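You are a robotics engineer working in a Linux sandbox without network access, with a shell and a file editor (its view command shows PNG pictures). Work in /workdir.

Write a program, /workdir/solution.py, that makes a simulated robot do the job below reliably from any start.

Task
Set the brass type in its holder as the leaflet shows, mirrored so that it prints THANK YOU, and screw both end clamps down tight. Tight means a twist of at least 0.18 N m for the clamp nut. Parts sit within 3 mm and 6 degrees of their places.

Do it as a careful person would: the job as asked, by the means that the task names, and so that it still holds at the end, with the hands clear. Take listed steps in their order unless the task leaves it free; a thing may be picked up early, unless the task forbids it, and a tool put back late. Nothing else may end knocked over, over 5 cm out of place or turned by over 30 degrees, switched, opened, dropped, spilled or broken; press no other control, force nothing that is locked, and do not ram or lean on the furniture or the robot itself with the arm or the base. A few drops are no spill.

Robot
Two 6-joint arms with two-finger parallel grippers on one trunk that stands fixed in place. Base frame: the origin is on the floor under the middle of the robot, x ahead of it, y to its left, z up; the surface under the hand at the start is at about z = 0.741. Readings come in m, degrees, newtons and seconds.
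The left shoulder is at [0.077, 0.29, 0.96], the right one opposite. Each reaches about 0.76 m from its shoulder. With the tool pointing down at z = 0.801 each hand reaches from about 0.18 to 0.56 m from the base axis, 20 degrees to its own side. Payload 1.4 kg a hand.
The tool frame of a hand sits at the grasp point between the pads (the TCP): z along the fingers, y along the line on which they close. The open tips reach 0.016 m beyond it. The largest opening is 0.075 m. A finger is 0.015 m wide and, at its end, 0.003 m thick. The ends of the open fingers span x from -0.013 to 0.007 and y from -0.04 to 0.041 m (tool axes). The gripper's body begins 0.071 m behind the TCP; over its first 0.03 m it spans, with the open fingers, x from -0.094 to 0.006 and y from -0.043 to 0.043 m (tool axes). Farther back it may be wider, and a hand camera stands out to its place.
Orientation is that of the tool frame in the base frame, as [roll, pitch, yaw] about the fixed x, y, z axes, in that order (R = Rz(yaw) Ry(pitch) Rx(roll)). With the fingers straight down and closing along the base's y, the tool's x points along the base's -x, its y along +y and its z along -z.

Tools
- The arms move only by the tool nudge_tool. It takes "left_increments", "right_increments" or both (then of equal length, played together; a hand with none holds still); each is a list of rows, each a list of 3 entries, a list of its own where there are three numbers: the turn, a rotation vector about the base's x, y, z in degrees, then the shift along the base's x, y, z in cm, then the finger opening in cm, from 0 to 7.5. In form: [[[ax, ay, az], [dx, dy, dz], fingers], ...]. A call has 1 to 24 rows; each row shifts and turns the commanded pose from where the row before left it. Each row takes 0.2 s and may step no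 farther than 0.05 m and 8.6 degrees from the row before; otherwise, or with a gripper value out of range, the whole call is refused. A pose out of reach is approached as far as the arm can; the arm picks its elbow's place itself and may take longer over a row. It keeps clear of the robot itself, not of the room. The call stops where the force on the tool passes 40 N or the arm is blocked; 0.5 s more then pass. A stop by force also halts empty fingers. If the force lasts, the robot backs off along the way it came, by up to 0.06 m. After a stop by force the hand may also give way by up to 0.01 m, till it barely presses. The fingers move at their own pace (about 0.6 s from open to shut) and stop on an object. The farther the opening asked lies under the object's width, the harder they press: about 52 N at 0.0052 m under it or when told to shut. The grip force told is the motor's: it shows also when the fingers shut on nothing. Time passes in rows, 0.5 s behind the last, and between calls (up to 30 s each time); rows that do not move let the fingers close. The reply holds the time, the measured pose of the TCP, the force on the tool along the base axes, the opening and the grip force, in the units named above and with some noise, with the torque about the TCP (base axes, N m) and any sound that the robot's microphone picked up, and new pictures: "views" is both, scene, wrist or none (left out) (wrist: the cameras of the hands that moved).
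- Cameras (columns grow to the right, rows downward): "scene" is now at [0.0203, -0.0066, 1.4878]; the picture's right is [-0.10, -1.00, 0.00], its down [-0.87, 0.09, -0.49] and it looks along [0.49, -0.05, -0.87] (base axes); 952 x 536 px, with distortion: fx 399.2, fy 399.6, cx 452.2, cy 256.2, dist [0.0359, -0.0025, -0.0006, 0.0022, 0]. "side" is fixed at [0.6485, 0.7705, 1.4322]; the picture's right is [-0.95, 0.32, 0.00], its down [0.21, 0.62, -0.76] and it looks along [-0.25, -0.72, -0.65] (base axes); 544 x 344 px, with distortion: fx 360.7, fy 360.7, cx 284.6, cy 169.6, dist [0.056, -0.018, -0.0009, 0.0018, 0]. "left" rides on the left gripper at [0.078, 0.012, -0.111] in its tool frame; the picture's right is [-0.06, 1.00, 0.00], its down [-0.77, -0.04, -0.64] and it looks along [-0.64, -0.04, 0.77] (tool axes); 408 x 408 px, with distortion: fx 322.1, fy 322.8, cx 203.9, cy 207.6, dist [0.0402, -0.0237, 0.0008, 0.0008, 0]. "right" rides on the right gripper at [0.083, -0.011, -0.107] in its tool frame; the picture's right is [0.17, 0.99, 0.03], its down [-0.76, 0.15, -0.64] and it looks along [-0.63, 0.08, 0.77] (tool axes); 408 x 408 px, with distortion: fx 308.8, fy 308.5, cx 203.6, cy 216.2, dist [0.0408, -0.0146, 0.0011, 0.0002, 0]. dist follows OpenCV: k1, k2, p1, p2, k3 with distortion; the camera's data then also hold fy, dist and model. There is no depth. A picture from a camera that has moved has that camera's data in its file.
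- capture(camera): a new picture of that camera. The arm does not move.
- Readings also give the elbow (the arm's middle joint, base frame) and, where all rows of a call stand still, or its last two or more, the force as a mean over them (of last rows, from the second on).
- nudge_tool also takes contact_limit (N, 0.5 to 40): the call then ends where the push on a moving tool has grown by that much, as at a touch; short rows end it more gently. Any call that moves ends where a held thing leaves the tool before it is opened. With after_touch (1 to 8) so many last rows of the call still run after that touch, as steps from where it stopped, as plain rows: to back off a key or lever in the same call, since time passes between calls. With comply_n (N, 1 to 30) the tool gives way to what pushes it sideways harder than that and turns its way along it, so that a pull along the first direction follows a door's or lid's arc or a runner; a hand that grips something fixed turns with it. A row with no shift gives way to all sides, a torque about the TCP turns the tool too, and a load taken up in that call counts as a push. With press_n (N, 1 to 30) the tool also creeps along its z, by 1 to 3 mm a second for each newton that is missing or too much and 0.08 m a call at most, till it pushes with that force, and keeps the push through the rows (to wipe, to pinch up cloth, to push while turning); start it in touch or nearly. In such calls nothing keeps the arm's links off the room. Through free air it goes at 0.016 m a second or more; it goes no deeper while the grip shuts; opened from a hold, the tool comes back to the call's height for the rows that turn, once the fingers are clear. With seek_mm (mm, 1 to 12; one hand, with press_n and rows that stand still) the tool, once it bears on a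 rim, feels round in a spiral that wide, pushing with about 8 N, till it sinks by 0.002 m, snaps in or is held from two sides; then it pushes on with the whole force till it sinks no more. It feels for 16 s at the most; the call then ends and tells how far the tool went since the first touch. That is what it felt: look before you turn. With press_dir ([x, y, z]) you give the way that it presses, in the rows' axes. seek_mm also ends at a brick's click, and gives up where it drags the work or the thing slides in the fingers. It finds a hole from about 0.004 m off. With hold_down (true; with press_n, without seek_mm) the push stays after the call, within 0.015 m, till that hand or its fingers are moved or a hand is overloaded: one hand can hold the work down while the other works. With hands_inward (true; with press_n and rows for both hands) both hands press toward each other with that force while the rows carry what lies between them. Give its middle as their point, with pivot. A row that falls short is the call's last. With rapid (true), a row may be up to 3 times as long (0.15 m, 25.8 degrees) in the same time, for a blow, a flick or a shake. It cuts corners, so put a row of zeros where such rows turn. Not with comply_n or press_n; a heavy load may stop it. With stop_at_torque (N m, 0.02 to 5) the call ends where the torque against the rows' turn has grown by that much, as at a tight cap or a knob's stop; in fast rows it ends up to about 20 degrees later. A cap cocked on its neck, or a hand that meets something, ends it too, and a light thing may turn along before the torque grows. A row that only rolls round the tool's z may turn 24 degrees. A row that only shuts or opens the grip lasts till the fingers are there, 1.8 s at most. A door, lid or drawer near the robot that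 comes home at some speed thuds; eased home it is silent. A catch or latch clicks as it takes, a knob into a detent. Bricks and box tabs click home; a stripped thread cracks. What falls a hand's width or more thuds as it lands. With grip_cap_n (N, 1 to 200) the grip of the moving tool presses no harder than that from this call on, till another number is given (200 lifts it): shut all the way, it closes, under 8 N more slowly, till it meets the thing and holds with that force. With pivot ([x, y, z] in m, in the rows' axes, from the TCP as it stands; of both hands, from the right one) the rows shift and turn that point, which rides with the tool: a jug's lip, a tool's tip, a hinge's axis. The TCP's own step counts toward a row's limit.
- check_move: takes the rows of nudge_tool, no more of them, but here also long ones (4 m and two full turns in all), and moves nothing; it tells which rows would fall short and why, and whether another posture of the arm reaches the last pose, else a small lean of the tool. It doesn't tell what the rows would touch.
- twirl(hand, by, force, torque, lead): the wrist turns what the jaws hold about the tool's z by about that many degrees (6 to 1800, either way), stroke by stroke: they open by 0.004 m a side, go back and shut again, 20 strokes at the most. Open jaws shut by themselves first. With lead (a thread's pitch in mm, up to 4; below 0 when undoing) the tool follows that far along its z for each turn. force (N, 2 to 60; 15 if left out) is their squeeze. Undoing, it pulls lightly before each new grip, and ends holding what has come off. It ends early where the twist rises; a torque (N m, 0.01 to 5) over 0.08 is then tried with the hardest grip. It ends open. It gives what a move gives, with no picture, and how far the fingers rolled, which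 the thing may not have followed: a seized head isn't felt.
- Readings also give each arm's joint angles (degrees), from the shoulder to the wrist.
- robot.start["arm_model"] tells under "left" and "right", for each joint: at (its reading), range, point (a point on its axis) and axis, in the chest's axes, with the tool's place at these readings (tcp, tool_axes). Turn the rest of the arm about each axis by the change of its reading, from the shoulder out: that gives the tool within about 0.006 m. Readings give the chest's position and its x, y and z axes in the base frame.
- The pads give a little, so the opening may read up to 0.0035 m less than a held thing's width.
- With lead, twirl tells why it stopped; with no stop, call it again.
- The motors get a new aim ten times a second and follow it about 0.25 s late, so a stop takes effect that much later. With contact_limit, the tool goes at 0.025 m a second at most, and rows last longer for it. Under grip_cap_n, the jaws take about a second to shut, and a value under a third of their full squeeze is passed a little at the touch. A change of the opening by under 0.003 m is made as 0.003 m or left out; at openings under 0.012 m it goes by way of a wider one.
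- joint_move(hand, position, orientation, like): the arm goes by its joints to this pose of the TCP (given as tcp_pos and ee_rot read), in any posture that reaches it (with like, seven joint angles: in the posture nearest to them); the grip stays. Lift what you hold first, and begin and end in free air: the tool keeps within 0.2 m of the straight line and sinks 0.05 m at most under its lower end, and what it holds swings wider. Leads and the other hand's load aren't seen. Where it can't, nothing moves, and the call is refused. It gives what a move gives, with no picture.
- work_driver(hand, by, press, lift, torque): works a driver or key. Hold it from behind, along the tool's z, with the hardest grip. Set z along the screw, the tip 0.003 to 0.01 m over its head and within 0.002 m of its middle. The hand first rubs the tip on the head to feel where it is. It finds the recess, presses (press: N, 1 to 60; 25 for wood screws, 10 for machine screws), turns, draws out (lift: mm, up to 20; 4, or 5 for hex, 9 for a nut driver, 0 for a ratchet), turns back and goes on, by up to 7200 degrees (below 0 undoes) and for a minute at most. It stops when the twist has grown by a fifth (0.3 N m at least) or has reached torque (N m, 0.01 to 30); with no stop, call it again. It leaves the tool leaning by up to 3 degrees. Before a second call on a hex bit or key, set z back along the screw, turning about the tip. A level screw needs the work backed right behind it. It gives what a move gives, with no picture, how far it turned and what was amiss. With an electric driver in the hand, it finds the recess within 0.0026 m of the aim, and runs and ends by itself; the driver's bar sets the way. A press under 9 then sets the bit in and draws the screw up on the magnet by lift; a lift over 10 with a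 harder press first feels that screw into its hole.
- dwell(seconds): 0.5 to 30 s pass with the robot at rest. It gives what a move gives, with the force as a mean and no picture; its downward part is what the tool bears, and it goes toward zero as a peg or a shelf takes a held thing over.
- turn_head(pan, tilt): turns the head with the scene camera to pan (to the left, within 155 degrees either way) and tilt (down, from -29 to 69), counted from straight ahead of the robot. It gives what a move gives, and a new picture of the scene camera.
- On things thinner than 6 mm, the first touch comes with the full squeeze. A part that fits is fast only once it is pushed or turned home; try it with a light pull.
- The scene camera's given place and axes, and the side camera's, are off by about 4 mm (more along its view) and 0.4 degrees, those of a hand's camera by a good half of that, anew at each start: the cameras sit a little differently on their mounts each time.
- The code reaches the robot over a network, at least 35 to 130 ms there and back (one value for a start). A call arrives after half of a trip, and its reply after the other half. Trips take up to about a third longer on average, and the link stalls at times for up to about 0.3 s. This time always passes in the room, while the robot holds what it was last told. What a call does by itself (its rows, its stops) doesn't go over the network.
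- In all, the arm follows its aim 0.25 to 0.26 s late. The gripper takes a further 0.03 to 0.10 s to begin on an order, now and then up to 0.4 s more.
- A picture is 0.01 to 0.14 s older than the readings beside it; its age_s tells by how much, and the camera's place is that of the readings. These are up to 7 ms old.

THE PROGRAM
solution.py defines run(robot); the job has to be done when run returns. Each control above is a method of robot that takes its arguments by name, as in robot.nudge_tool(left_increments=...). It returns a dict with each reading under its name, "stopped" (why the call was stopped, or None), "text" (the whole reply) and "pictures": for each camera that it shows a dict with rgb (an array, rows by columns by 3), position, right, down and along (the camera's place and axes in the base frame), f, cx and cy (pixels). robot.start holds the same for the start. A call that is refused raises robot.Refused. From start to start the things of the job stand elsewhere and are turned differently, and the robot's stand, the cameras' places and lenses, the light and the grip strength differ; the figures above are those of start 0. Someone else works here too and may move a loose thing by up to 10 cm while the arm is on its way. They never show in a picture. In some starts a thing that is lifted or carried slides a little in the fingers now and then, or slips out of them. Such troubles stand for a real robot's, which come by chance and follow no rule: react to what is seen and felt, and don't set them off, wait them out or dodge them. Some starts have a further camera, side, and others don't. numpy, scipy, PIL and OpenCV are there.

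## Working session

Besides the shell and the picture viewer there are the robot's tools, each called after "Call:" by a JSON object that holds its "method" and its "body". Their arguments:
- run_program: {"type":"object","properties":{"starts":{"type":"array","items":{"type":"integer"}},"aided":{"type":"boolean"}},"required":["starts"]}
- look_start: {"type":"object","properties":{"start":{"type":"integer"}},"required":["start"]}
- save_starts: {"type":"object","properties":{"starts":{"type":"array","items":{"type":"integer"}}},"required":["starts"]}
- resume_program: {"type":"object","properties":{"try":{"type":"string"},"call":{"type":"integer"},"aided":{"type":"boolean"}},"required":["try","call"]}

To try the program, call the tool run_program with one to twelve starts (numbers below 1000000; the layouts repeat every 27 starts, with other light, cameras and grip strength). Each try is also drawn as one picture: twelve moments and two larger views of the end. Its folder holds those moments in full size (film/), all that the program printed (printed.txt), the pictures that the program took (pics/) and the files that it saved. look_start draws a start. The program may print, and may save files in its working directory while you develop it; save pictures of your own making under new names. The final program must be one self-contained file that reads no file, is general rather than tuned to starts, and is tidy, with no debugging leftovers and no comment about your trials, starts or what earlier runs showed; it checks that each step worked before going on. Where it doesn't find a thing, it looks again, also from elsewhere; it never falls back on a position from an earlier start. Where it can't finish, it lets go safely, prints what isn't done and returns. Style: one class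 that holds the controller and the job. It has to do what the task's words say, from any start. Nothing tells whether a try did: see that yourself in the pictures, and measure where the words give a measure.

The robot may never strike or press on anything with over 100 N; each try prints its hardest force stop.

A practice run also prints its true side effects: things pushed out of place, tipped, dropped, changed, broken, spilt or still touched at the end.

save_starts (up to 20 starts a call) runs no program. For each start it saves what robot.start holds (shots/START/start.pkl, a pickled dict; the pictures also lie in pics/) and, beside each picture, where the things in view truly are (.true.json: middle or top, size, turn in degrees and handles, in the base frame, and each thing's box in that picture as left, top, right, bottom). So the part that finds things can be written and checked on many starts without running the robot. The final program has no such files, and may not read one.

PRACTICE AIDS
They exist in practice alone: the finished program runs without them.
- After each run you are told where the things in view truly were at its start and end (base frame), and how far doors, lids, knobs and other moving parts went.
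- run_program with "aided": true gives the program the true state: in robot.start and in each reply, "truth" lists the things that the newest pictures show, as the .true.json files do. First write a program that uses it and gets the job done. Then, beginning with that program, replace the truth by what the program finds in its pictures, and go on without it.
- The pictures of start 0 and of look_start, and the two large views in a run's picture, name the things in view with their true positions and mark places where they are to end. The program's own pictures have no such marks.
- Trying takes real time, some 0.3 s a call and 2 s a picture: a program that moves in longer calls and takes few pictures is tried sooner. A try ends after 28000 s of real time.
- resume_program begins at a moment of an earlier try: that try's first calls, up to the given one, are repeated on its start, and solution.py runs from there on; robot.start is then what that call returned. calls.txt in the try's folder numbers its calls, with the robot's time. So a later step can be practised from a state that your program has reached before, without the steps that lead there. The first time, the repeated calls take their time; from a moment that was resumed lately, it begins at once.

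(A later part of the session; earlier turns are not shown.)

```bash
cd /workdir; cat src/64_look.py src/66_plan.py
```

```text
    # ------------------------------------------------------------ looking

    def look(self, arm):
        """A new picture of the hand's camera; while the fingers are empty they tell where the camera sits."""
        view = make_view(self.call("capture", camera=arm.hand)["pictures"][arm.hand])
        if arm.mount is None:
            arm.mount = inverse(view.pose) @ arm.reading
        if arm.held is None and np.trace(arm.mount_spread[:3, :3]) > (0.2 * MM) ** 2:
            fit = fit_shape(view, finger_shape(arm.width), arm.mount, arm.mount_spread)
            self.say("    mount", round(fit.share, 2), between(arm.mount, fit.pose) * U6)
            if fit.share > 0.6:
                arm.mount = fit.pose
                arm.mount_spread = np.linalg.inv(np.linalg.inv(arm.mount_spread) + blunted(fit, 0.2 * MM, 0.5 * DEG))
        view.arm, view.blockers = arm, hand_solids(arm.mount, arm.width)
        view.slots, view.camera = arm.slots, lambda mean: self.tool(arm, mean) @ inverse(arm.mount)
        return view

    def look_with_head(self, direction):
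        for arm in self.arms:
            self.park(arm)
        view = make_view(self.call("turn_head", pan=direction[0], tilt=direction[1])["pictures"]["scene"])
        view.direction = direction
        view.slots, view.camera = self.head_slots, lambda mean: view.pose @ screw(mean[self.head_slots])
        return view

    def sight(self, view, slots, place):
        """How a thing's pose in the camera's frame follows from the unknowns, and which of them matter."""
        return lambda mean: inverse(view.camera(mean)) @ place(mean), np.r_[view.slots, self.bench_slot, slots]

    def screens(self, view, but=None):
        """The solids of the parts, in the camera's frame."""
        places = [(part, self.place_of(part)) for part in self.lying() if part.name]
        places += [(arm.held, self.tool(arm) @ arm.grip) for arm in self.arms if arm.held]
        local = inverse(view.camera(self.belief.mean))
        return [(local @ place, SHAPES[part.name].solids[0]) for part, place in places if part is not but]

    def see_holder(self, view):
        """Ties the camera to the holder; if that shows clearly where it was not expected, the arm has given way."""
        predict, slots = self.sight(view, self.holder_slots, self.holder)
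        (guess, spread), screens = foresee(self.belief, predict, slots), self.screens(view)
        if in_sight(view, apply(guess, HOLDER.edges[:, :3]), screens).sum() < 40:
            return False
        fit = fit_holder(view, guess, spread, screens)
        self.note("holder", fit, guess, view)
        sighting = (predict, slots, fit.pose, blunted(fit, 0.15 * MM, 0.15 * DEG))
        if fit.share > 0.6 and assimilate(self.belief, *sighting):
            return True
        if fit.share < 0.8 or view.arm is None:
            return False
        doubt_unknowns(self.belief, view.slots[PLAY], 4 * PLAY_SIZE)
        doubt_unknowns(self.belief, view.slots[STRETCH], ARM_SIGMA[STRETCH])
        return assimilate(self.belief, *sighting)

    def accept(self, view, part, fit):
        predict, slots = self.sight(view, part.slots, lambda mean: self.place_of(part, mean))
        turn = np.array([2, 2, 1e4 if part.name in ROUND else 0.5]) * DEG
        information = blunted(fit, 0.2 * MM, turn, 0.008)
        return fit.share > 0.6 and assimilate(self.belief, predict, slots, fit.pose, information)

    def track(self, view, part):
        """Refines the place of a part that should be just where it was."""
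        guess, spread = foresee(self.belief, *self.sight(view, part.slots, lambda mean: self.place_of(part, mean)))
        screens = self.screens(view, part)
        screens += [(inverse(view.camera(self.belief.mean)) @ self.holder(), planes) for planes in HOLDER.solids[1:]]
        fit = fit_shape(view, SHAPES[part.name], guess, spread + ROUGH / 4, screens)
        self.note("track " + part.name, fit, guess, view)
        return self.accept(view, part, fit)

    def search(self, view, part):
        """Looks for a part all round its place, and lays what is amiss to the part rather than to the arm."""
        camera, place, offsets = view.camera(self.belief.mean), self.place_of(part), (-8 * MM, 0, 8 * MM)
        fit = max((fit_shape(view, SHAPES[part.name], inverse(camera) @ shifted(place, shift), ROUGH)
                   for shift in corners(offsets, offsets, (0,))), key=lambda fit: fit.share)
        self.note("search " + part.name, fit, inverse(camera) @ place, view)
        if fit.share < 0.72:
            return False
        self.relocate(part.slots, place, 12 * MM, 5 * DEG, 4 * MM)
        return self.accept(view, part, fit)

    def spot(self, arm, part):
        """Looks at a part that the hand is about to touch; a stretched arm is less sure of where it is."""
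        view = self.look(arm)
        if part.name == STRAY:
            self.see_holder(view)
            return True
        if arm.joints[2] < STRETCHED:
            return self.search(view, part) or self.track(view, part)
        return self.track(view, part) or self.search(view, part)

    def recognise(self, view, part, names):
        """Looks for a part near its place, however it is turned, and gives it the name that fits it best."""
        camera = view.camera(self.belief.mean)
        middle = inverse(camera) @ pose(self.middle_of(part))
        found = suggestions(view, middle, 16 * MM, names)
        fits = [(fit_shape(view, SHAPES[name], guess, ROUGH), score, name) for score, name, guess in found]
        self.say("   recognise", self.place_of(part)[:2, 3] * 1e3, [(n, round(s, 2), round(f.share, 2)) for f, s, n in fits])
        fits = [entry for entry in fits if entry[0].share > 0.62]
        if not fits:
            return False
        fit, _, name = max(fits, key=lambda entry: entry[0].share / 2 + entry[1])
        if name in TOPPLED and part.name in TOPPLED and self.track(view, part):
            return True
        place = camera @ fit.pose
        if any(other.name and other is not part and np.linalg.norm((self.place_of(other) - place)[:3, 3]) < 10 * MM
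               for other in self.lying()):
            return False
        part.name = name
        self.relocate(part.slots, place, 20 * MM, 10 * DEG)
        self.note("recognise " + name, fit, fit.pose, view)
        return self.accept(view, part, fit)

    def see_grip(self, arm, view):
        """Checks how the held part sits; it has slid if it is clearly neither as first seen nor as it then stood."""
        axes, outline = np.kron(np.eye(2), arm.grip[:3, :3]), SHAPES[arm.held.name]
        fit = fit_shape(view, outline, arm.looks[0], axes.T @ np.diag(GRIP_SIGMA ** 2) @ axes)
        self.note("grip", fit, arm.looks[0], view)
        now, *before = (project(view, apply(place, outline.box[1::2])) for place in (fit.pose, *arm.looks))
        if fit.share > 0.6 and np.linalg.norm(now - before, axis=2).mean(1).min() > 1:
            slide = max((inverse(place) @ fit.pose for place in arm.looks), key=np.trace)
            self.say("   SLID", between(np.eye(4), slide) * U6)
            arm.grip, arm.looks = arm.grip @ slide, arm.looks @ slide

    def learn_grip(self, arm, part):
        """Sees how a part that still stands on its ground sits in the closed fingers."""
        place, outline = self.place_of(part), SHAPES[part.name]
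        arm.held, arm.grip = part, squeezed(part.name, inverse(self.tool(arm)) @ place)
        axes, view, top = np.kron(np.eye(2), arm.grip[:3, :3]), self.look(arm), outline.box[1, 2] * EZ
        fit = fit_shape(view, outline, arm.mount @ arm.grip, 4 * axes.T @ np.diag(GRIP_SIGMA ** 2) @ axes)
        self.note("grip", fit, arm.mount @ arm.grip, view)
        arm.grip = shifted(arm.grip, apply(inverse(arm.mount) @ fit.pose, top) - apply(arm.grip, top))
        arm.looks = np.array([fit.pose, arm.mount @ arm.grip])
        self.ground(arm, place[2, 3])

    def ground(self, arm, height):
        """Moves the held part's estimate along the line of sight, where pictures tell little, to a known height."""
        place = self.tool(arm) @ arm.grip
        sight = apply(place, SHAPES[arm.held.name].box[1, 2] * EZ) - (self.tool(arm) @ inverse(arm.mount))[:3, 3]
        sight[2] = min(sight[2], -0.7 * np.linalg.norm(sight[:2]))
        arm.grip = inverse(self.tool(arm)) @ shifted(place, sight / sight[2] * (height - place[2, 3]))

    def vantages(self, arm, point):
        """Poses from which the hand's camera sees a point of the bench well, the best first."""
        above = pose((max(point[0], STAND_FRONT + 0.1), point[1], self.bench() + TRAVEL_HEIGHT))
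        bearing, reach, height = polar_of(arm.chain, above)[:3]
        for heading in np.array([0, 45, -45]) * DEG:
            for back, lean in itertools.product((0, 0.03, 0.06, 0.1), np.array([0, 15, 28, 40]) * DEG):
                tool = polar_pose(arm.chain, bearing, max(reach, 0.24) - back, height, heading, lean)
                joints = self.joints_for(arm, tool)
                if freedom(arm.chain, joints) > 6 * DEG and self.headroom(arm, tool, joints) > 25 * MM:
                    yield tool
                    break

    def views(self, part):
        """Pictures of a part by the nearer hand's camera, from one side after another."""
        point = self.place_of(part)[:3, 3]
        arm = self.arms[int(point[1] < 0)]
        self.use(arm)
        for tool in self.vantages(arm, point):
            self.travel(arm, tool, 50 * MM)
            view = self.look(arm)
            self.see_holder(view)
            yield view

    def inspect(self, part):
        """Looks for a part that may have moved a little; one that is not found is forgotten."""
        found = any(self.recognise(view, part, [part.name]) or self.track(view, part) for view in self.views(part))
        if not found:
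            self.forget(part)
        return found

    def identify(self, part):
        """Finds out what a thing is; it has toppled if it is a blank block from every side."""
        kinds = [kind_of(part.name)] if part.name else self.missing()
        names = {*STOCK, *(name for name in ROLLED if kind_of(name) in kinds)}
        for view in self.views(part):
            if self.recognise(view, part, names) and part.name not in TOPPLED:
                return

    def chart(self, view):
        """A map from a picture of the head, with the cells that the holder, the known parts and big things cover."""
        bench, earlier = (bench_map(each, each.camera(self.belief.mean), self.bench() + PLATE_THICKNESS)
                          for each in (view, self.first_view))
        eye = view.camera(self.belief.mean)[:3, 3]
        bodies = [apply(self.holder(), corners((-length, length), (-width, width), (-PLATE_THICKNESS, top)))
                  for _, _, length, width, _, top in PLANS["holder"][:2]]
        holder = np.max([silhouette(bench, eye, body) for body in bodies], 0)
        bench.holder, bench.parts = cv2.dilate(holder, disc(3 * MM)) > 0, 0 * holder
        for part in self.lying():
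            cells = silhouette(bench, eye, apply(self.place_of(part), SHAPES[part.name or "nut"].box))
            if bench.odd[cells > 0].mean() < 0.15:
                self.forget(part)
            else:
                bench.parts |= cells
        bench.new = changes(bench, earlier) * (view.direction == self.first_view.direction)
        bench.big, tall = tall_things(bench, holder | bench.parts)
        if self.room is None:
            self.room = MAP_STEP * cv2.distanceTransform(1 - tall * (bench.points[..., 0] > 0.56), cv2.DIST_L2, 5)
        return bench

    def find_holder(self):
        for direction in HEAD_DIRECTIONS:
            view = self.look_with_head(direction)
            guess = guess_holder(bench_map(view, view.pose, self.bench() + PLATE_THICKNESS))
            if guess is not None:
                self.relocate(self.holder_slots, guess, 8 * MM, 3 * DEG)
                if self.see_holder(view):
                    self.first_view = view
                    self.chart(view)
                    return
        raise Setback("the holder was not found")

    def calibrate(self, arm):
        """Learns where the arm truly is by looking at the holder from several sides."""
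        self.use(arm)
        self.look(arm)
        seen = 0
        for along, height, heading in CALIBRATION_VIEWS:
            bearing, reach = polar_of(arm.chain, self.holder() @ pose(-arm.side * along * EX))[:2]
            lean = np.interp(reach, (0.42, 0.52), (0, 22 * DEG))
            polar = (bearing, min(reach, 0.5), self.bench() + height, arm.side * heading * DEG, lean)
            self.travel(arm, polar_pose(arm.chain, *polar), 50 * MM)
            seen += self.see_holder(self.look(arm))
            if seen == 3:
                return
        raise Setback(f"the {arm.hand} hand's camera did not find the holder")

    def missing(self):
        """The names of the parts that have not been found, unless those that have fallen over make up for them."""
        names = [part.name for part in self.parts if part.name]
        absent = list((Counter(STOCK) - Counter(names)).elements())
        return absent if len(absent) > sum(name not in STOCK for name in names) else []

    def survey(self):
        """Finds the parts that are missing: the head shows where something lies, and a hand's camera what it is."""
        self.parts = [part for part in self.parts if part.name]
        for radius, direction in itertools.product((0.47, 0.8), HEAD_DIRECTIONS):
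            bench = self.chart(self.look_with_head(direction))
            places = [place for place in loose_things(bench, bench.odd * ~bench.holder)
                      if np.linalg.norm(place - self.holder()[:3, 3]) < radius]
            places.sort(key=lambda place: (place[1] > 0, abs(place[1])))
            strangers = [self.add_part(None, place) for place in places]
            for part in strangers:
                known = [ground_plan(other.name, self.place_of(other)) for other in self.lying() if other.name]
                if not self.missing() or any(gap_to(plan, self.middle_of(part)[None]) < 4 * MM for plan in known):
                    self.forget(part)
                else:
                    self.identify(part)
            if not self.missing() and not any(part.name for part in strangers):
                return

    # ------------------------------------------------------------ planning

    def effort(self, arm, tool, lean):
        """How awkward a pose of the tool is for the arm; endless if it cannot get there and up again."""
        joints = self.joints_for(arm, tool)
        spare = freedom(arm.chain, joints)
        if spare < 3 * DEG or freedom(arm.chain, self.joints_for(arm, self.raised(tool))) < 2 * DEG \
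                or self.headroom(arm, tool, joints) < 6 * MM:
            return np.inf
        return (((lean - 15 * DEG) / (15 * DEG)) ** 2 + (max(62 * DEG - joints[2], 0) / (11 * DEG)) ** 2
                + (max(10 * DEG - spare, 0) / (4 * DEG)) ** 2)

    def elbowroom(self, tool, hand, plan):
        """The distance from the points of a hand to the things of a ground plan; none if they near the bench."""
        points, floor = apply(tool, hand), self.bench()
        height = points[:, 2].min() - floor
        return min(gap_to(plan, points[points[:, 2] < floor + 50 * MM]), height + 3 * MM) if height > 2 * MM else 0.0

    def efforts(self, part, place, headings, offsets, margin):
        """The effort of each grasp of a part in this place, by arm, heading, lean and offset."""
        table, plan = np.full((len(self.arms), len(HEADINGS), len(LEANS), len(offsets)), np.inf), self.obstacles(part)
        plan = plan[np.linalg.norm(plan[:, :2] - place[:2, 3], axis=1) < 0.22 + plan[:, 2]]
        grasps = itertools.product(enumerate(self.arms), np.flatnonzero(headings), enumerate(LEANS))
        for (a, arm), h, (l, lean) in grasps:
            shut, wide = span(part.name, HEADINGS[h]), opening_for(part.name, HEADINGS[h])
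            hand = hand_skin(arm.mount, *np.arange(shut, wide + MM, LEEWAY))
            for o, offset in enumerate(offsets):
                tool = place @ grasp_pose(part.name, HEADINGS[h], lean, offset)
                effort = self.effort(arm, tool, lean) if o == 0 or lean > 45 * DEG else effort
                room = self.elbowroom(tool, hand, plan) if effort < np.inf else 0.0
                if room > margin:
                    table[a, h, l, o] = effort + abs(offset) / (8 * MM) + 1.5 * np.exp((margin - room) / (1.5 * MM))
        return table

    def stages(self, part):
        """Free spots of the bench where a part can be put down to be taken anew."""
        plan, margin = self.obstacles(part), (58 if part.name == "clamp" else 42) * MM
        spots = corners(np.arange(0.28, 0.5, 0.02), np.arange(-0.4, 0.41, 0.02), (self.bench(),))
        spots = spots[[gap_to(plan, spot[None]) > margin for spot in spots]]
        return [spots[np.linalg.norm(spots[:, :2] - stage, axis=1).argmin()] for stage in STAGES] if len(spots) else []

    def takings(self, part, place):
        """The effort of each grasp that takes a part from this place; the fingers may square it as they close.

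        A heading at which the fingers have twice failed there is not tried again.
        """
        skew = np.abs([heading - squared(part.name, heading) for heading in HEADINGS])
        narrow = np.array([span(part.name, heading) < 52 * MM for heading in HEADINGS])
        fumbles = sum(np.abs(wrap(HEADINGS + yaw_of(place) - yaw_of(grasp), np.pi)) < 8 * DEG
                      for grasp in self.fumbles if np.linalg.norm((grasp - place)[:2, 3]) < 30 * MM)
        table = self.efforts(part, place, narrow & (skew < 31 * DEG) & (fumbles < 2), offsets_for(part.name), 2.5 * MM)
        return 0.4 * table + (skew[:, None, None] / (12 * DEG)) ** 2

    def plan(self, part, goal, at_once=True):
        """The part's next move: to the goal or, if no grasp suits both places, to a spot from which one does."""
        square = np.round([squared(part.name, heading) / HEADINGS[1] for heading in HEADINGS]).astype(int)
        across = (np.abs(np.sin(HEADINGS)) < 0.01) | (part.name in ROUND)
        taking = self.takings(part, self.place_of(part))
        setting = self.efforts(part, goal, across, offsets_for(part.name), 1.2 * MM)
        sweeps = clockwise_room(setting)
        if part.name == "nut":
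            setting += (150 * DEG / (sweeps + DEG)) ** 2
        alike = range(0, 24, 1 if part.name in ROUND else 12 if part.name in REVERSIBLE else 24)

        def option(table, place, turn, onward, final):
            total = taking + table[:, (square + turn) % 24]
            a, h, l, o = np.unravel_index(total.argmin(), total.shape)
            return Record(effort=total.min() + onward, arm=self.arms[a], heading=HEADINGS[h], lean=LEANS[l],
                          offset=OFFSETS[o], place=place @ upright(0, HEADINGS[turn]), turn=HEADINGS[turn], final=final,
                          sweep=sweeps[a, (square[h] + turn) % 24, l, o])

        options = [option(setting, goal, turn, 0, True) for turn in alike if at_once]
        if min((choice.effort for choice in options), default=np.inf) > setting.min() + 2.5:
            for spot in self.stages(part):
                table = 0.4 * self.efforts(part, pose(spot), HEADINGS >= 0, OFFSETS[:1], 5 * MM)
                for turn in range(24):
                    onward = min((np.roll(table, twin - turn, 1) + setting).min() for twin in alike)
                    options.append(option(table, pose(spot), turn, 2.5 + min(onward, 50), False))
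        best = min(options, key=lambda choice: choice.effort, default=None)
        return best if best and best.effort < np.inf else None

    def plan_rest(self, arm):
        """The handiest free place to put down the held part."""
        held = self.tool(arm) @ arm.grip
        places = [upright(spot, yaw_of(held) + turn) for spot in self.stages(arm.held) for turn in HEADINGS]
        if not places:
            raise Setback(f"there is no free spot for the {arm.held.name}")
        return min(places, key=lambda place: self.effort(arm, self.carried(arm, place), 0)
                   + strides(mismatch(held, place), 0.2, 90 * DEG))

    def plan_sweep(self, part):
        """A push with the shut fingers' flank, which reaches farther than a grasp, to where a part can be taken."""
        place, middle, plan, options = self.place_of(part), self.middle_of(part), self.obstacles(part), []
        body = apply(place, SHAPES[part.name].box)
        for arm, side, angle, bank in itertools.product(self.arms, (-1, 1), np.arange(40, 121, 10) * DEG, SWEEP_BANKS):
            heading = polar_of(arm.chain, pose(middle))[0] - side * angle
            touch, hand = sweep_pose(body, heading, side * bank), hand_skin(arm.mount, 0)
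            way, effort = touch[:3, 0], 0
            for length in np.arange(-10, 81, 10) * MM:
                tool = shifted(touch, length * way)
                effort = max(effort, self.effort(arm, tool, bank))
                if effort == np.inf or self.elbowroom(tool, hand, plan) < 5 * MM \
                        or length > 0 and gap_to(plan, body + length * way) < min(gap_to(plan, body) - MM, 15 * MM):
                    break
                if length > 15 * MM:
                    options.append(Record(arm=arm, start=shifted(touch, -10 * MM * way), end=tool, shift=length * way,
                                          gain=self.remoteness(middle) - self.remoteness(middle + length * way),
                                          effort=effort))
        options.sort(key=lambda option: -option.effort)
        easiest = {tuple(np.round(option.shift / (15 * MM))): option for option in options}.values()
        for option in easiest:
            option.onward = self.takings(part, shifted(place, option.shift)).min()
        return min((option for option in easiest if option.onward < np.inf or option.gain > 12 * MM),
                   key=lambda option: (option.onward, -option.gain), default=None)

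    def plan_roll(self, part):
        """A grasp and a place, its own if possible, with room to tip a part over."""
        offset, own = SHAPES[part.name].box[-1, 0] - ROLL_INSET, self.place_of(part)
        grasp, plan, options = grasp_pose(part.name, 0, ROLL_LEAN, offset), self.obstacles(part), []
        places = [(own, heading) for heading in HEADINGS[:None if part.name in ROUND else 1]]
        places += [(upright(spot, yaw), 0) for spot in self.stages(part) for yaw in HEADINGS]
        for arm, (place, heading) in itertools.product(self.arms, places):
            tools = [place @ upright(0, heading) @ tipping(part.name, angle) @ grasp for angle in (0, ROLL_ANGLE)]
            hand = hand_skin(arm.mount, opening_for(part.name, 0))
            room = min(gap_to(plan, apply(tool, hand)) for tool in tools)
            effort = sum(self.effort(arm, tool, 0) for tool in tools) + 3 * (place is not own) + 10 * MM / max(room, MM)
            if room > 3 * MM and effort < np.inf:
                options.append(Record(effort=effort, arm=arm, heading=heading, lean=ROLL_LEAN, offset=offset,
                                      place=place, final=place is own))
        if not options:
            raise Setback(f"there is no room to roll the {part.name}")
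        return min(options, key=lambda option: option.effort)

    def plan_strokes(self, step):
        """The grasp of a nut on its stud from which it can be turned farthest in one stroke."""
        efforts = self.efforts(step.part, self.seat(step), HEADINGS >= 0, OFFSETS[:1], 1.5 * MM)
        sweeps = clockwise_room(np.where(efforts < 25, efforts, np.inf))
        if not sweeps.any():
            raise Setback("there is no room to turn the nut")
        a, h, l, o = np.unravel_index((sweeps - 0.3 * np.abs(LEANS - 15 * DEG)[:, None]).argmax(), sweeps.shape)
        return Record(arm=self.arms[a], heading=HEADINGS[h], lean=LEANS[l], sweep=sweeps[a, h, l, o])
```

```bash
cd /workdir; cat src/30_vision.py src/35_bench.py
```

```text
# ---------------------------------------------------------------- pictures

SCATTER = np.random.default_rng(0).normal(size=(60, 6)) * np.linspace(0, 1.5, 60)[:, None] ** 0.5


def make_view(picture):
    axes = Rotation.from_matrix(np.c_[picture["right"], picture["down"], picture["along"]]).as_matrix()
    focal = np.array([picture["f"], picture.get("fy", picture["f"])], float)
    return Record(image=np.asarray(picture["rgb"], np.float32), pose=pose(picture["position"], axes), focal=focal,
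                  centre=np.array([picture["cx"], picture["cy"]], float),
                  lens=np.array(picture.get("dist", np.zeros(5)), float), arm=None, blockers=[])


def project(view, points):
    """Pixels of points given in the camera's frame."""
    flat = np.clip(points[..., :2] / np.maximum(points[..., 2:], 1e-3), -2, 2)
    x, y = flat[..., 0], flat[..., 1]
    k1, k2, p1, p2, k3 = view.lens
    r2 = x * x + y * y
    gain = 1 + r2 * (k1 + r2 * (k2 + r2 * k3))
    bent = np.stack([x * gain + 2 * p1 * x * y + p2 * (r2 + 2 * x * x),
                     y * gain + p1 * (r2 + 2 * y * y) + 2 * p2 * x * y], -1)
    return bent * view.focal + view.centre


def in_sight(view, points, blockers=(), border=4):
    """Which of the points, given in the camera's frame, show in the picture."""
    pixels = project(view, points)
    seen = (np.abs(points[..., :2]).max(-1) < 1.6 * points[..., 2]) & (points[..., 2] > 0.02)
    seen &= ((pixels > border) & (pixels < np.array(view.image.shape[1::-1]) - 1 - border)).all(-1)
    for frame, planes in [*view.blockers, *blockers]:
        local = inverse(frame)
        seen[seen] = ~hidden(local[:3, 3], apply(local, points[seen]), planes, 1.5 * MM)
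    return seen


def sample(image, pixels):
    pixels = pixels.astype(np.float32)
    return cv2.remap(image, pixels[..., 0], pixels[..., 1], cv2.INTER_CUBIC, borderMode=cv2.BORDER_REPLICATE)


def flatten(view, plane, half, step):
    """The picture as seen square on to the xy plane of a pose in the camera's frame; rows run along y."""
    xs, ys = (np.arange(-round(h / step), round(h / step) + 1) * step for h in np.broadcast_to(half, 2))
    grid = np.stack(np.meshgrid(xs, ys, [0.0]), -1)[:, :, 0]
    points = apply(plane, grid)
    return sample(view.image, project(view, points)), in_sight(view, points, border=1), grid


def find_edges(image, pixels, normals, looks, reach):
    """For each pixel, how far along its normal the likeliest edges lie, and how far each is to be trusted."""
    offsets = np.arange(-reach - 3, reach + 3.01, 0.5)
    along = normals[:, ::-1] * [-1, 1]
    line = pixels[:, None] + offsets[:, None] * normals[:, None]
    profile = np.mean([sample(image, line + side * along[:, None]) for side in (-1.2, 0, 1.2)], 0)
    slope = 2 * gaussian_filter1d(profile, 1.3, axis=1, order=1, mode="nearest")
    strength = np.where(looks[:, None] <= TINT, np.linalg.norm(slope, axis=2),
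                        np.einsum("nkc,nc->nk", slope, EDGE_COLOUR[looks]))
    inner = strength[:, 1:-1]
    peaks = inner.clip(0) * (inner > strength[:, :-2]) * (inner >= strength[:, 2:]) * (np.abs(offsets[1:-1]) <= reach)
    greening = gaussian_filter1d(greenness(profile), 4, axis=1, order=1, mode="nearest")[:, 1:-1]
    trust = (1 - 4 / (peaks + 2)).clip(0) * np.where(looks[:, None] == TINT, (greening / 0.02).clip(0.15, 1), 1)
    rows, best = np.arange(len(pixels))[:, None], np.argsort(-trust, axis=1)[:, :int(1 + min(reach / 2, 6))]
    before, top, after = (strength[rows, best + k] for k in range(3))
    fine = 0.25 * (before - after) / np.minimum(before - 2 * top + after, -1e-9)
    return offsets[best + 1] + np.clip(fine, -0.5, 0.5), trust[rows, best]


def align(jacobian, offsets, trust, steps, prior, astray, blur):
    """Draws each trial step on to the edges nearest to it; gives the best step, its misses and its weights."""
    for scale in (*np.geomspace(blur, 0.8, 6), None):
        misses = offsets - (steps @ jacobian.T)[..., None]
        weights = trust / (1 + (misses / (scale or 1.0)) ** 2) ** 2
        nearest = weights.argmax(2)[..., None]
        misses, weights = (np.take_along_axis(values, nearest, 2)[..., 0] for values in (misses, weights))
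        if scale:
            pull = (weights[..., None] * jacobian).transpose(0, 2, 1) / (0.7 * scale) ** 2
            steps = steps + np.linalg.solve(pull @ jacobian + prior,
                                            pull @ misses[..., None] - prior @ (astray + steps)[..., None])[..., 0]
    best = np.argmax(weights.sum(1) - 0.3 * np.einsum("si,ij,sj->s", astray + steps, prior, astray + steps))
    return steps[best], misses[best], weights[best]


def fit_shape(view, outline, guess, spread, blockers=()):
    """Fits a shape's edges to the picture, starting from poses around its guessed one in the camera's frame.

    Spread is the covariance of the guess. The result holds the pose, the information that the picture
    gives on it, and the share of the edge points in sight that were found.
    """
    prior, estimate = np.linalg.inv(spread), guess
    for reach in (None, 4, 2.5):
        eye = inverse(estimate)[:3, 3]
        seen = in_sight(view, apply(estimate, outline.edges[:, :3]), blockers)
        for planes in outline.solids:
            seen &= ~hidden(eye, outline.edges[:, :3], planes, -0.05 * MM)
        edges = outline.edges[seen]
        if len(edges) < 8:
            return Record(pose=guess, information=np.zeros((6, 6)), share=0.0)
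        points, looks = edges[:, :3], edges[:, 6].astype(int)
        pixels = project(view, apply(estimate, points))
        moves = np.stack([project(view, apply(estimate, points + 1e-5 * e)) - pixels for e in np.eye(3)], 2) / 1e-5
        normals = unit(np.einsum("nij,nj->ni", moves, edges[:, 3:6]))[:, ::-1] * [-1, 1]
        pull = np.einsum("ni,nij->nj", normals, moves)
        jacobian, steps = np.c_[pull, np.cross(points, pull)], np.zeros((1, 6))
        if reach is None:
            steps = SCATTER @ np.linalg.cholesky(spread).T
            reach = np.clip(round(3 * np.percentile(np.std(steps @ jacobian.T, 0), 80)), 4, 40)
        offsets, trust = find_edges(view.image, pixels, normals, looks, reach)
        if (looks == PALE).any():
            found = pixels[:, None] + offsets[..., None] * normals[:, None]
            gaps = np.linalg.norm(found[:, :, None] - pixels[looks == PALE], axis=3).min(2)
            trust = np.where((looks[:, None] == PALE) | (gaps > 2.5) | (len(steps) > 1), trust, trust.clip(0, 0.15))
        step, misses, weights = align(jacobian, offsets, trust * edges[:, 7:], steps, prior, between(guess, estimate),
                                      max(reach / 4, 1.2))
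        estimate = estimate @ screw(step)
    found = (np.abs(misses) < 0.9) & (weights > 0.04 * edges[:, 7])
    return Record(pose=estimate, information=(jacobian * weights[:, None]).T @ jacobian / 0.6 ** 2,
                  share=float(np.average(found, weights=edges[:, 7])))


def correlate(feature, valid, template, mask):
    """Normalised correlation of a masked template with the valid part of a feature picture."""
    def slide(picture, kernel):
        return cv2.matchTemplate(picture.astype(np.float32), kernel.astype(np.float32), cv2.TM_CCORR)

    feature = (feature - feature.mean()) * valid
    count = np.maximum(slide(valid, mask), 1)
    mean, level = slide(feature, mask) / count, slide(valid, template * mask) / count
    variance = np.maximum(slide(feature ** 2, mask) / count - mean ** 2, 0)
    contrast = np.maximum(slide(valid, template ** 2 * mask) / count - level ** 2, 1e-3)
    score = (slide(feature, template * mask) / count - mean * level) / np.sqrt((variance + 1e-3) * contrast)
    return score * np.clip(count / mask.sum() / 0.85, 0, 1)


def paint(rings, yaw, half, step):
    """Outlines, turned by yaw and filled, on the same grid as a flattened picture."""
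    size, fine = 2 * round(half / step) + 1, 4
    canvas = np.zeros((size * fine, size * fine), np.uint8)
    turn = rotation(yaw * EZ)[:2, :2]
    cv2.fillPoly(canvas, [np.round(16 * ((np.asarray(r) @ turn.T / step + size / 2) * fine - 0.5)).astype(np.int32)
                          for r in rings], 255, shift=4)
    return cv2.resize(canvas, (size, size), interpolation=cv2.INTER_AREA).astype(np.float32) / 255


def peak(scores, grid):
    """The best of a template's scores and the place on the grid that its middle has there."""
    border = (len(grid) - len(scores)) // 2
    return float(scores.max()), grid[border:, border:][np.unravel_index(scores.argmax(), scores.shape)]


def best_match(feature, valid, grid, templates):
    """The score and the pose on the grid of the best of the (yaw, template, mask) triples."""
    score, place, yaw = max(((*peak(correlate(feature, valid, template, mask), grid), yaw)
                             for yaw, template, mask in templates), key=lambda match: match[0])
    return score, upright(place, yaw)


def greenness(image):
    return np.log((image[..., 1] + 8).clip(1) / (image[..., 0] + 8).clip(1))


def match_type(view, foot, radius, names):
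    """Scores each letter near a guessed foot pose in the camera's frame; gives name: (score, pose)."""
    step, half, yaws = 0.8 * MM, 14.4 * MM, np.arange(36) * 10 * DEG
    image, valid, grid = flatten(view, foot @ pose(TYPE_HEIGHT * EZ), radius + half, step)
    feature = np.sqrt(image[..., :2].mean(2).clip(0) / 255) * 4
    result = {}
    for name in names:
        rings = [MM * np.array(ring) for ring in GLYPHS[name]]
        wide, deep = TYPE_WIDTH[name] / 2 - 0.3 * MM, TYPE_DEPTH / 2 - 0.8 * MM
        templates = ((yaw, cv2.GaussianBlur(paint(rings, yaw, half, step), None, 0.7),
                      paint([rectangle(-wide, wide, -deep, deep)], yaw, half, step)) for yaw in yaws)
        score, place = best_match(feature, valid, grid, templates)
        result[name] = (score, foot @ place)
    return result


def match_nut(view, foot, radius):
    """Finds a disc without the bench's tint that has a dark hole in its middle; gives the score and its pose."""
    step, half = 0.8 * MM, 17.6 * MM
    image, valid, grid = flatten(view, foot @ pose(NUT_HEIGHT * EZ), radius + half, step)
    hole, face, body, margin = (paint([arc(0, 0, r)], 0, half, step) for r in (NUT_HOLE, 8 * MM, NUT_RADIUS, 16.5 * MM))
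    score, place = peak((correlate(-greenness(image), valid, body, margin)
                         + correlate(-np.log(image.mean(2).clip(0) + 15), valid, hole, face)) / 2, grid)
    return score, foot @ pose(place)


def darkness(image):
    return -np.log(image[..., 1].clip(0) + 15) - 1.5 * greenness(image).clip(0)


def brassiness(image):
    return np.log((image[..., 0] + 8).clip(1) / (image[..., 2] + 8).clip(1)).clip(None, 0.8)


def match_block(view, middle, radius, name, feature_of):
    """Finds a block's outline near a guessed pose of its foot's middle; gives the score and that middle's pose."""
    x, y, height = np.ptp(SHAPES[name].box, axis=0) / [2, 2, 1]
    hull = SHAPES[name].edges[:, :3] if name == ON_RIM else corners((-x, x), (-y, y), (0, height))
    step, half, top = 1.2 * MM, max(x, y) + 14.4 * MM, middle @ pose(height * EZ)
    image, valid, grid = flatten(view, top, radius + half, step)
    eye, templates = inverse(top)[:3, 3], []
    for yaw in np.arange(30) * 6 * DEG:
        points = apply(inverse(top) @ middle @ upright(0, yaw), hull)
        shadow = (eye + (points - eye) * eye[2] / (eye[2] - points[:, 2:]))[:, :2]
        body = paint([shadow[ConvexHull(shadow).vertices]], 0, half, step)
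        templates.append((yaw, body, cv2.dilate(body, np.ones((9, 9), np.uint8))))
    score, place = best_match(feature_of(image), valid, grid, templates)
    return score, middle @ place


def hole_contrast(view, clamp):
    """How much darker than its rim the picture is where a clamp of this pose would have its hole."""
    image, valid, grid = flatten(view, clamp @ pose(CLAMP_HEIGHT * EZ), 8 * MM, 0.5 * MM)
    radius = np.linalg.norm(grid, axis=2)
    hole, rim = valid & (radius < 2.8 * MM), valid & (radius > 4.8 * MM) & (radius < 7.5 * MM)
    if hole.sum() < 30 or rim.sum() < 60:
        return None
    return float(np.log((np.median(image[rim]) + 6) / (image[hole].mean() + 6)))


def fluting(view, nut):
    """How strongly the picture is striped where a nut that stands on its rim in this pose would have its flutes."""
    _, y, z = inverse(nut)[:3, 3]
    angles = np.arctan2(y, z) + np.linspace(-50, 50, 60) * DEG
    rim = NUT_RADIUS * np.c_[0 * angles, np.sin(angles), 1 + np.cos(angles)]
    points = rim + np.linspace(-4, 1, 6)[:, None, None] * MM * EX
    shade = np.log(sample(view.image, project(view, apply(nut, points))).mean(2).clip(0) + 15)
    ripple = shade - gaussian_filter1d(shade, 4, axis=1, mode="nearest")
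    return float(np.median(np.abs(ripple.mean(0)) - ripple.std(0)))


ROUGH = np.diag([3 * MM, 3 * MM, 5 * MM, 3 * DEG, 3 * DEG, 6 * DEG]) ** 2


def suggestions(view, middle, radius, names):
    """Likely parts near a guessed pose of a middle in the camera's frame, as (score, name, pose)."""
    found = []
    letters = match_type(view, middle, radius, [name for name in names if name in ROW])
    ranking = sorted(letters, key=lambda name: -letters[name][0])
    scores = [letters[name][0] for name in ranking] + [0, 0]
    if scores[0] > 0.75 and scores[0] - scores[1] > 0.05:
        name = ranking[0]
        found += [(scores[0] + 0.1, name, letters[name][1] @ upright(0, turn))
                  for turn in HEADINGS[:12 if name == "O" else 1]]
    if "nut" in map(kind_of, names):
        score, place = match_nut(view, middle, radius)
        plain, collared = (fit_shape(view, SHAPES[name], place, ROUGH).share for name in ("nut", UPTURNED))
        if collared > max(0.72, plain - 0.15):
            found.append((score, UPTURNED, place))
        elif score > 0.82:
            found.append((score, "nut", place))
    if ON_RIM in names:
        _, place = match_block(view, middle, radius, ON_RIM, lambda image: -greenness(image))
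        fit = max((fit_shape(view, SHAPES[ON_RIM], place @ upright(0, turn), ROUGH) for turn in (0, np.pi)),
                  key=lambda fit: fit.share)
        if fit.share > 0.74 and fluting(view, fit.pose) > 0.05:
            found.append((fit.share, ON_RIM, fit.pose))
    if "clamp" in names:
        score, place = match_block(view, middle, radius + 8 * MM, "clamp", darkness)
        ways = [place @ upright(0, turn) @ pose(-CLAMP_MIDDLE * EX) for turn in (0, np.pi)]
        holes = [hole_contrast(view, fit_shape(view, SHAPES["clamp"], way, ROUGH).pose) for way in ways]
        if None not in holes and abs(holes[0] - holes[1]) > 0.08:
            found.append((score, "clamp", ways[int(np.argmax(holes))]))
    for name in TOPPLED.keys() & names:
        score, place = match_block(view, middle, radius, name, brassiness)
        if score > 0.8:
            found.append((score - 0.12, name, place))
    return [entry for entry in found if entry[0] > 0.65]


# ---------------------------------------------------------------- the bench as the head camera sees it

SLACK = np.diag(np.repeat([1.5 * MM, 0.5 * DEG], 3) ** 2)
MAP_STEP, MAP_HALF, MAP_MIDDLE = 2 * MM, (0.36, 0.66), 0.54 * EX


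def bench_map(view, camera, height):
    """The picture laid on a level plane, with how unlike the bench each cell looks (0 to 1)."""
    plane = pose(MAP_MIDDLE + height * EZ)
    image, valid, grid = flatten(view, inverse(camera) @ plane, MAP_HALF, MAP_STEP)
    tint = greenness(image)
    usual = np.median(tint[valid & (tint > 0.5 * np.percentile(tint[valid], 85))])
    return Record(image=image, points=apply(plane, grid), odd=np.where(valid, np.clip(1.7 - 2 * tint / usual, 0, 1), 1))


def map_cells(points):
    """The rows and columns of a bench map under the points."""
    cells = np.round((points[..., :2] - MAP_MIDDLE[:2] + MAP_HALF) / MAP_STEP).astype(int)
    cells = np.clip(cells, 0, np.round(2 * np.array(MAP_HALF) / MAP_STEP).astype(int))
    return cells[..., 1], cells[..., 0]


def disc(radius):
    size = 2 * round(radius / MAP_STEP) + 1
    return cv2.getStructuringElement(cv2.MORPH_ELLIPSE, (size, size))


def silhouette(bench, eye, points):
    """The cells of the map that the convex hull of the points covers, seen from the eye."""
    level = bench.points[0, 0, 2]
    rows, columns = map_cells(eye + (points - eye) * (eye[2] - level) / (eye[2] - points[:, 2:]))
    cover = np.zeros(bench.odd.shape, np.uint8)
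    cv2.fillConvexPoly(cover, cv2.convexHull(np.c_[columns, rows].astype(np.int32)), 1)
    return cover


def guess_holder(bench):
    """The pose of a plate that lies on the bench behind a red stripe, or None."""
    red = (greenness(bench.image) < -0.5) & (bench.image[..., 0] > 1.6 * bench.image[..., 2])
    count, labels = cv2.connectedComponents(red.astype(np.uint8))
    inside = corners(np.linspace(-1, 1, 24) * (PLATE_END - 6 * MM), np.array([-1, 0, 1]) * (PLATE_SIDE - 7 * MM), (0,))
    outside = corners(np.linspace(-1, 1, 24) * PLATE_END, np.array([-1, 1]) * (PLATE_SIDE + 16 * MM), (0,))
    best, found = 0.55, None
    for stripe in (bench.points[labels == label] for label in range(1, count)):
        if not 30 < len(stripe) < 250:
            continue
        along = np.linalg.eigh(np.cov(stripe[:, :2].T))[1][:, 1]
        for yaw in np.arctan2(along[1], along[0]) + np.r_[-3:4, 177:184] * DEG:
            guess = upright(stripe.mean(0), yaw) @ pose((PLATE_SIDE + STRIPE_INSIDE) / 2 * EY)
            score = np.subtract(*(bench.odd[map_cells(apply(guess, part))].mean() for part in (inside, outside)))
            if score > best:
                best, found = score, guess
    return found


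def fit_holder(view, guess, spread, blockers):
    """Fits the holder's edges; from a rough guess, first its plate alone."""
    if np.trace(spread[:3, :3]) > (4 * MM) ** 2:
        for _ in range(2):
            rough = fit_shape(view, PLATE, guess, spread + SLACK, blockers)
            guess = rough.pose
        spread = np.linalg.inv(np.linalg.inv(spread + SLACK) + blunted(rough, 1.5 * MM, 1.5 * DEG))
    return fit_shape(view, HOLDER, guess, 2 * spread + SLACK, blockers)


def tall_things(bench, covered):
    """The cells that big things cover, such as the leaflet and the proof card, beyond the bench's near side."""
    clear = cv2.morphologyEx((bench.odd < 0.5).astype(np.uint8) | covered, cv2.MORPH_OPEN, disc(4 * MM))
    _, labels, sizes, _ = cv2.connectedComponentsWithStats(clear)
    other = (labels != 1 + sizes[1:, cv2.CC_STAT_AREA].argmax()).astype(np.uint8)
    big = cv2.dilate(cv2.morphologyEx(other, cv2.MORPH_OPEN, disc(26 * MM)), disc(12 * MM)) & other
    smooth = cv2.morphologyEx(big, cv2.MORPH_OPEN, np.ones_like(disc(16 * MM)))
    return big, smooth & (np.cumsum(1 - other, axis=1) > 20)


def changes(bench, earlier):
    """The cells of the holder and of the once bare bench where something lies that an earlier map does not show."""
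    now, then = (np.log(cv2.GaussianBlur(each.image, None, 1).clip(0) + 8) for each in (bench, earlier))
    changed = np.ptp(now - then, axis=2) + 0.3 * np.abs(now - then).mean(2) > 0.25
    return cv2.dilate(changed.astype(np.uint8), disc(2 * MM)) * bench.odd * ((earlier.odd < 0.5) | bench.holder)


def loose_things(bench, evidence):
    """Places where something unknown of a part's size shows; next to the big things, only what is new counts."""
    covered = cv2.dilate(bench.parts, disc(3 * MM)) | cv2.dilate(bench.big, disc(3 * MM)) & (bench.new < 0.5)
    evidence = cv2.morphologyEx(np.where(covered, 0, evidence).astype(np.float32), cv2.MORPH_OPEN, disc(4 * MM))
    density = cv2.GaussianBlur(evidence, None, 6 * MM / MAP_STEP)
    crowding, places = cv2.GaussianBlur(bench.big.astype(np.float32), None, 14 * MM / MAP_STEP) * (bench.new < 0.5), []
    while density.max() > 0.35:
        cell = np.unravel_index(density.argmax(), density.shape)
        x, y, _ = bench.points[cell]
        if crowding[cell] < 0.2 and x > 0.2 and abs(y) < 0.6 and np.hypot(x - 0.06, abs(y) - 0.3) < 0.75:
            places.append(bench.points[cell])
        density[np.linalg.norm(bench.points - bench.points[cell], axis=2) < 27 * MM] = 0
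    return places
```

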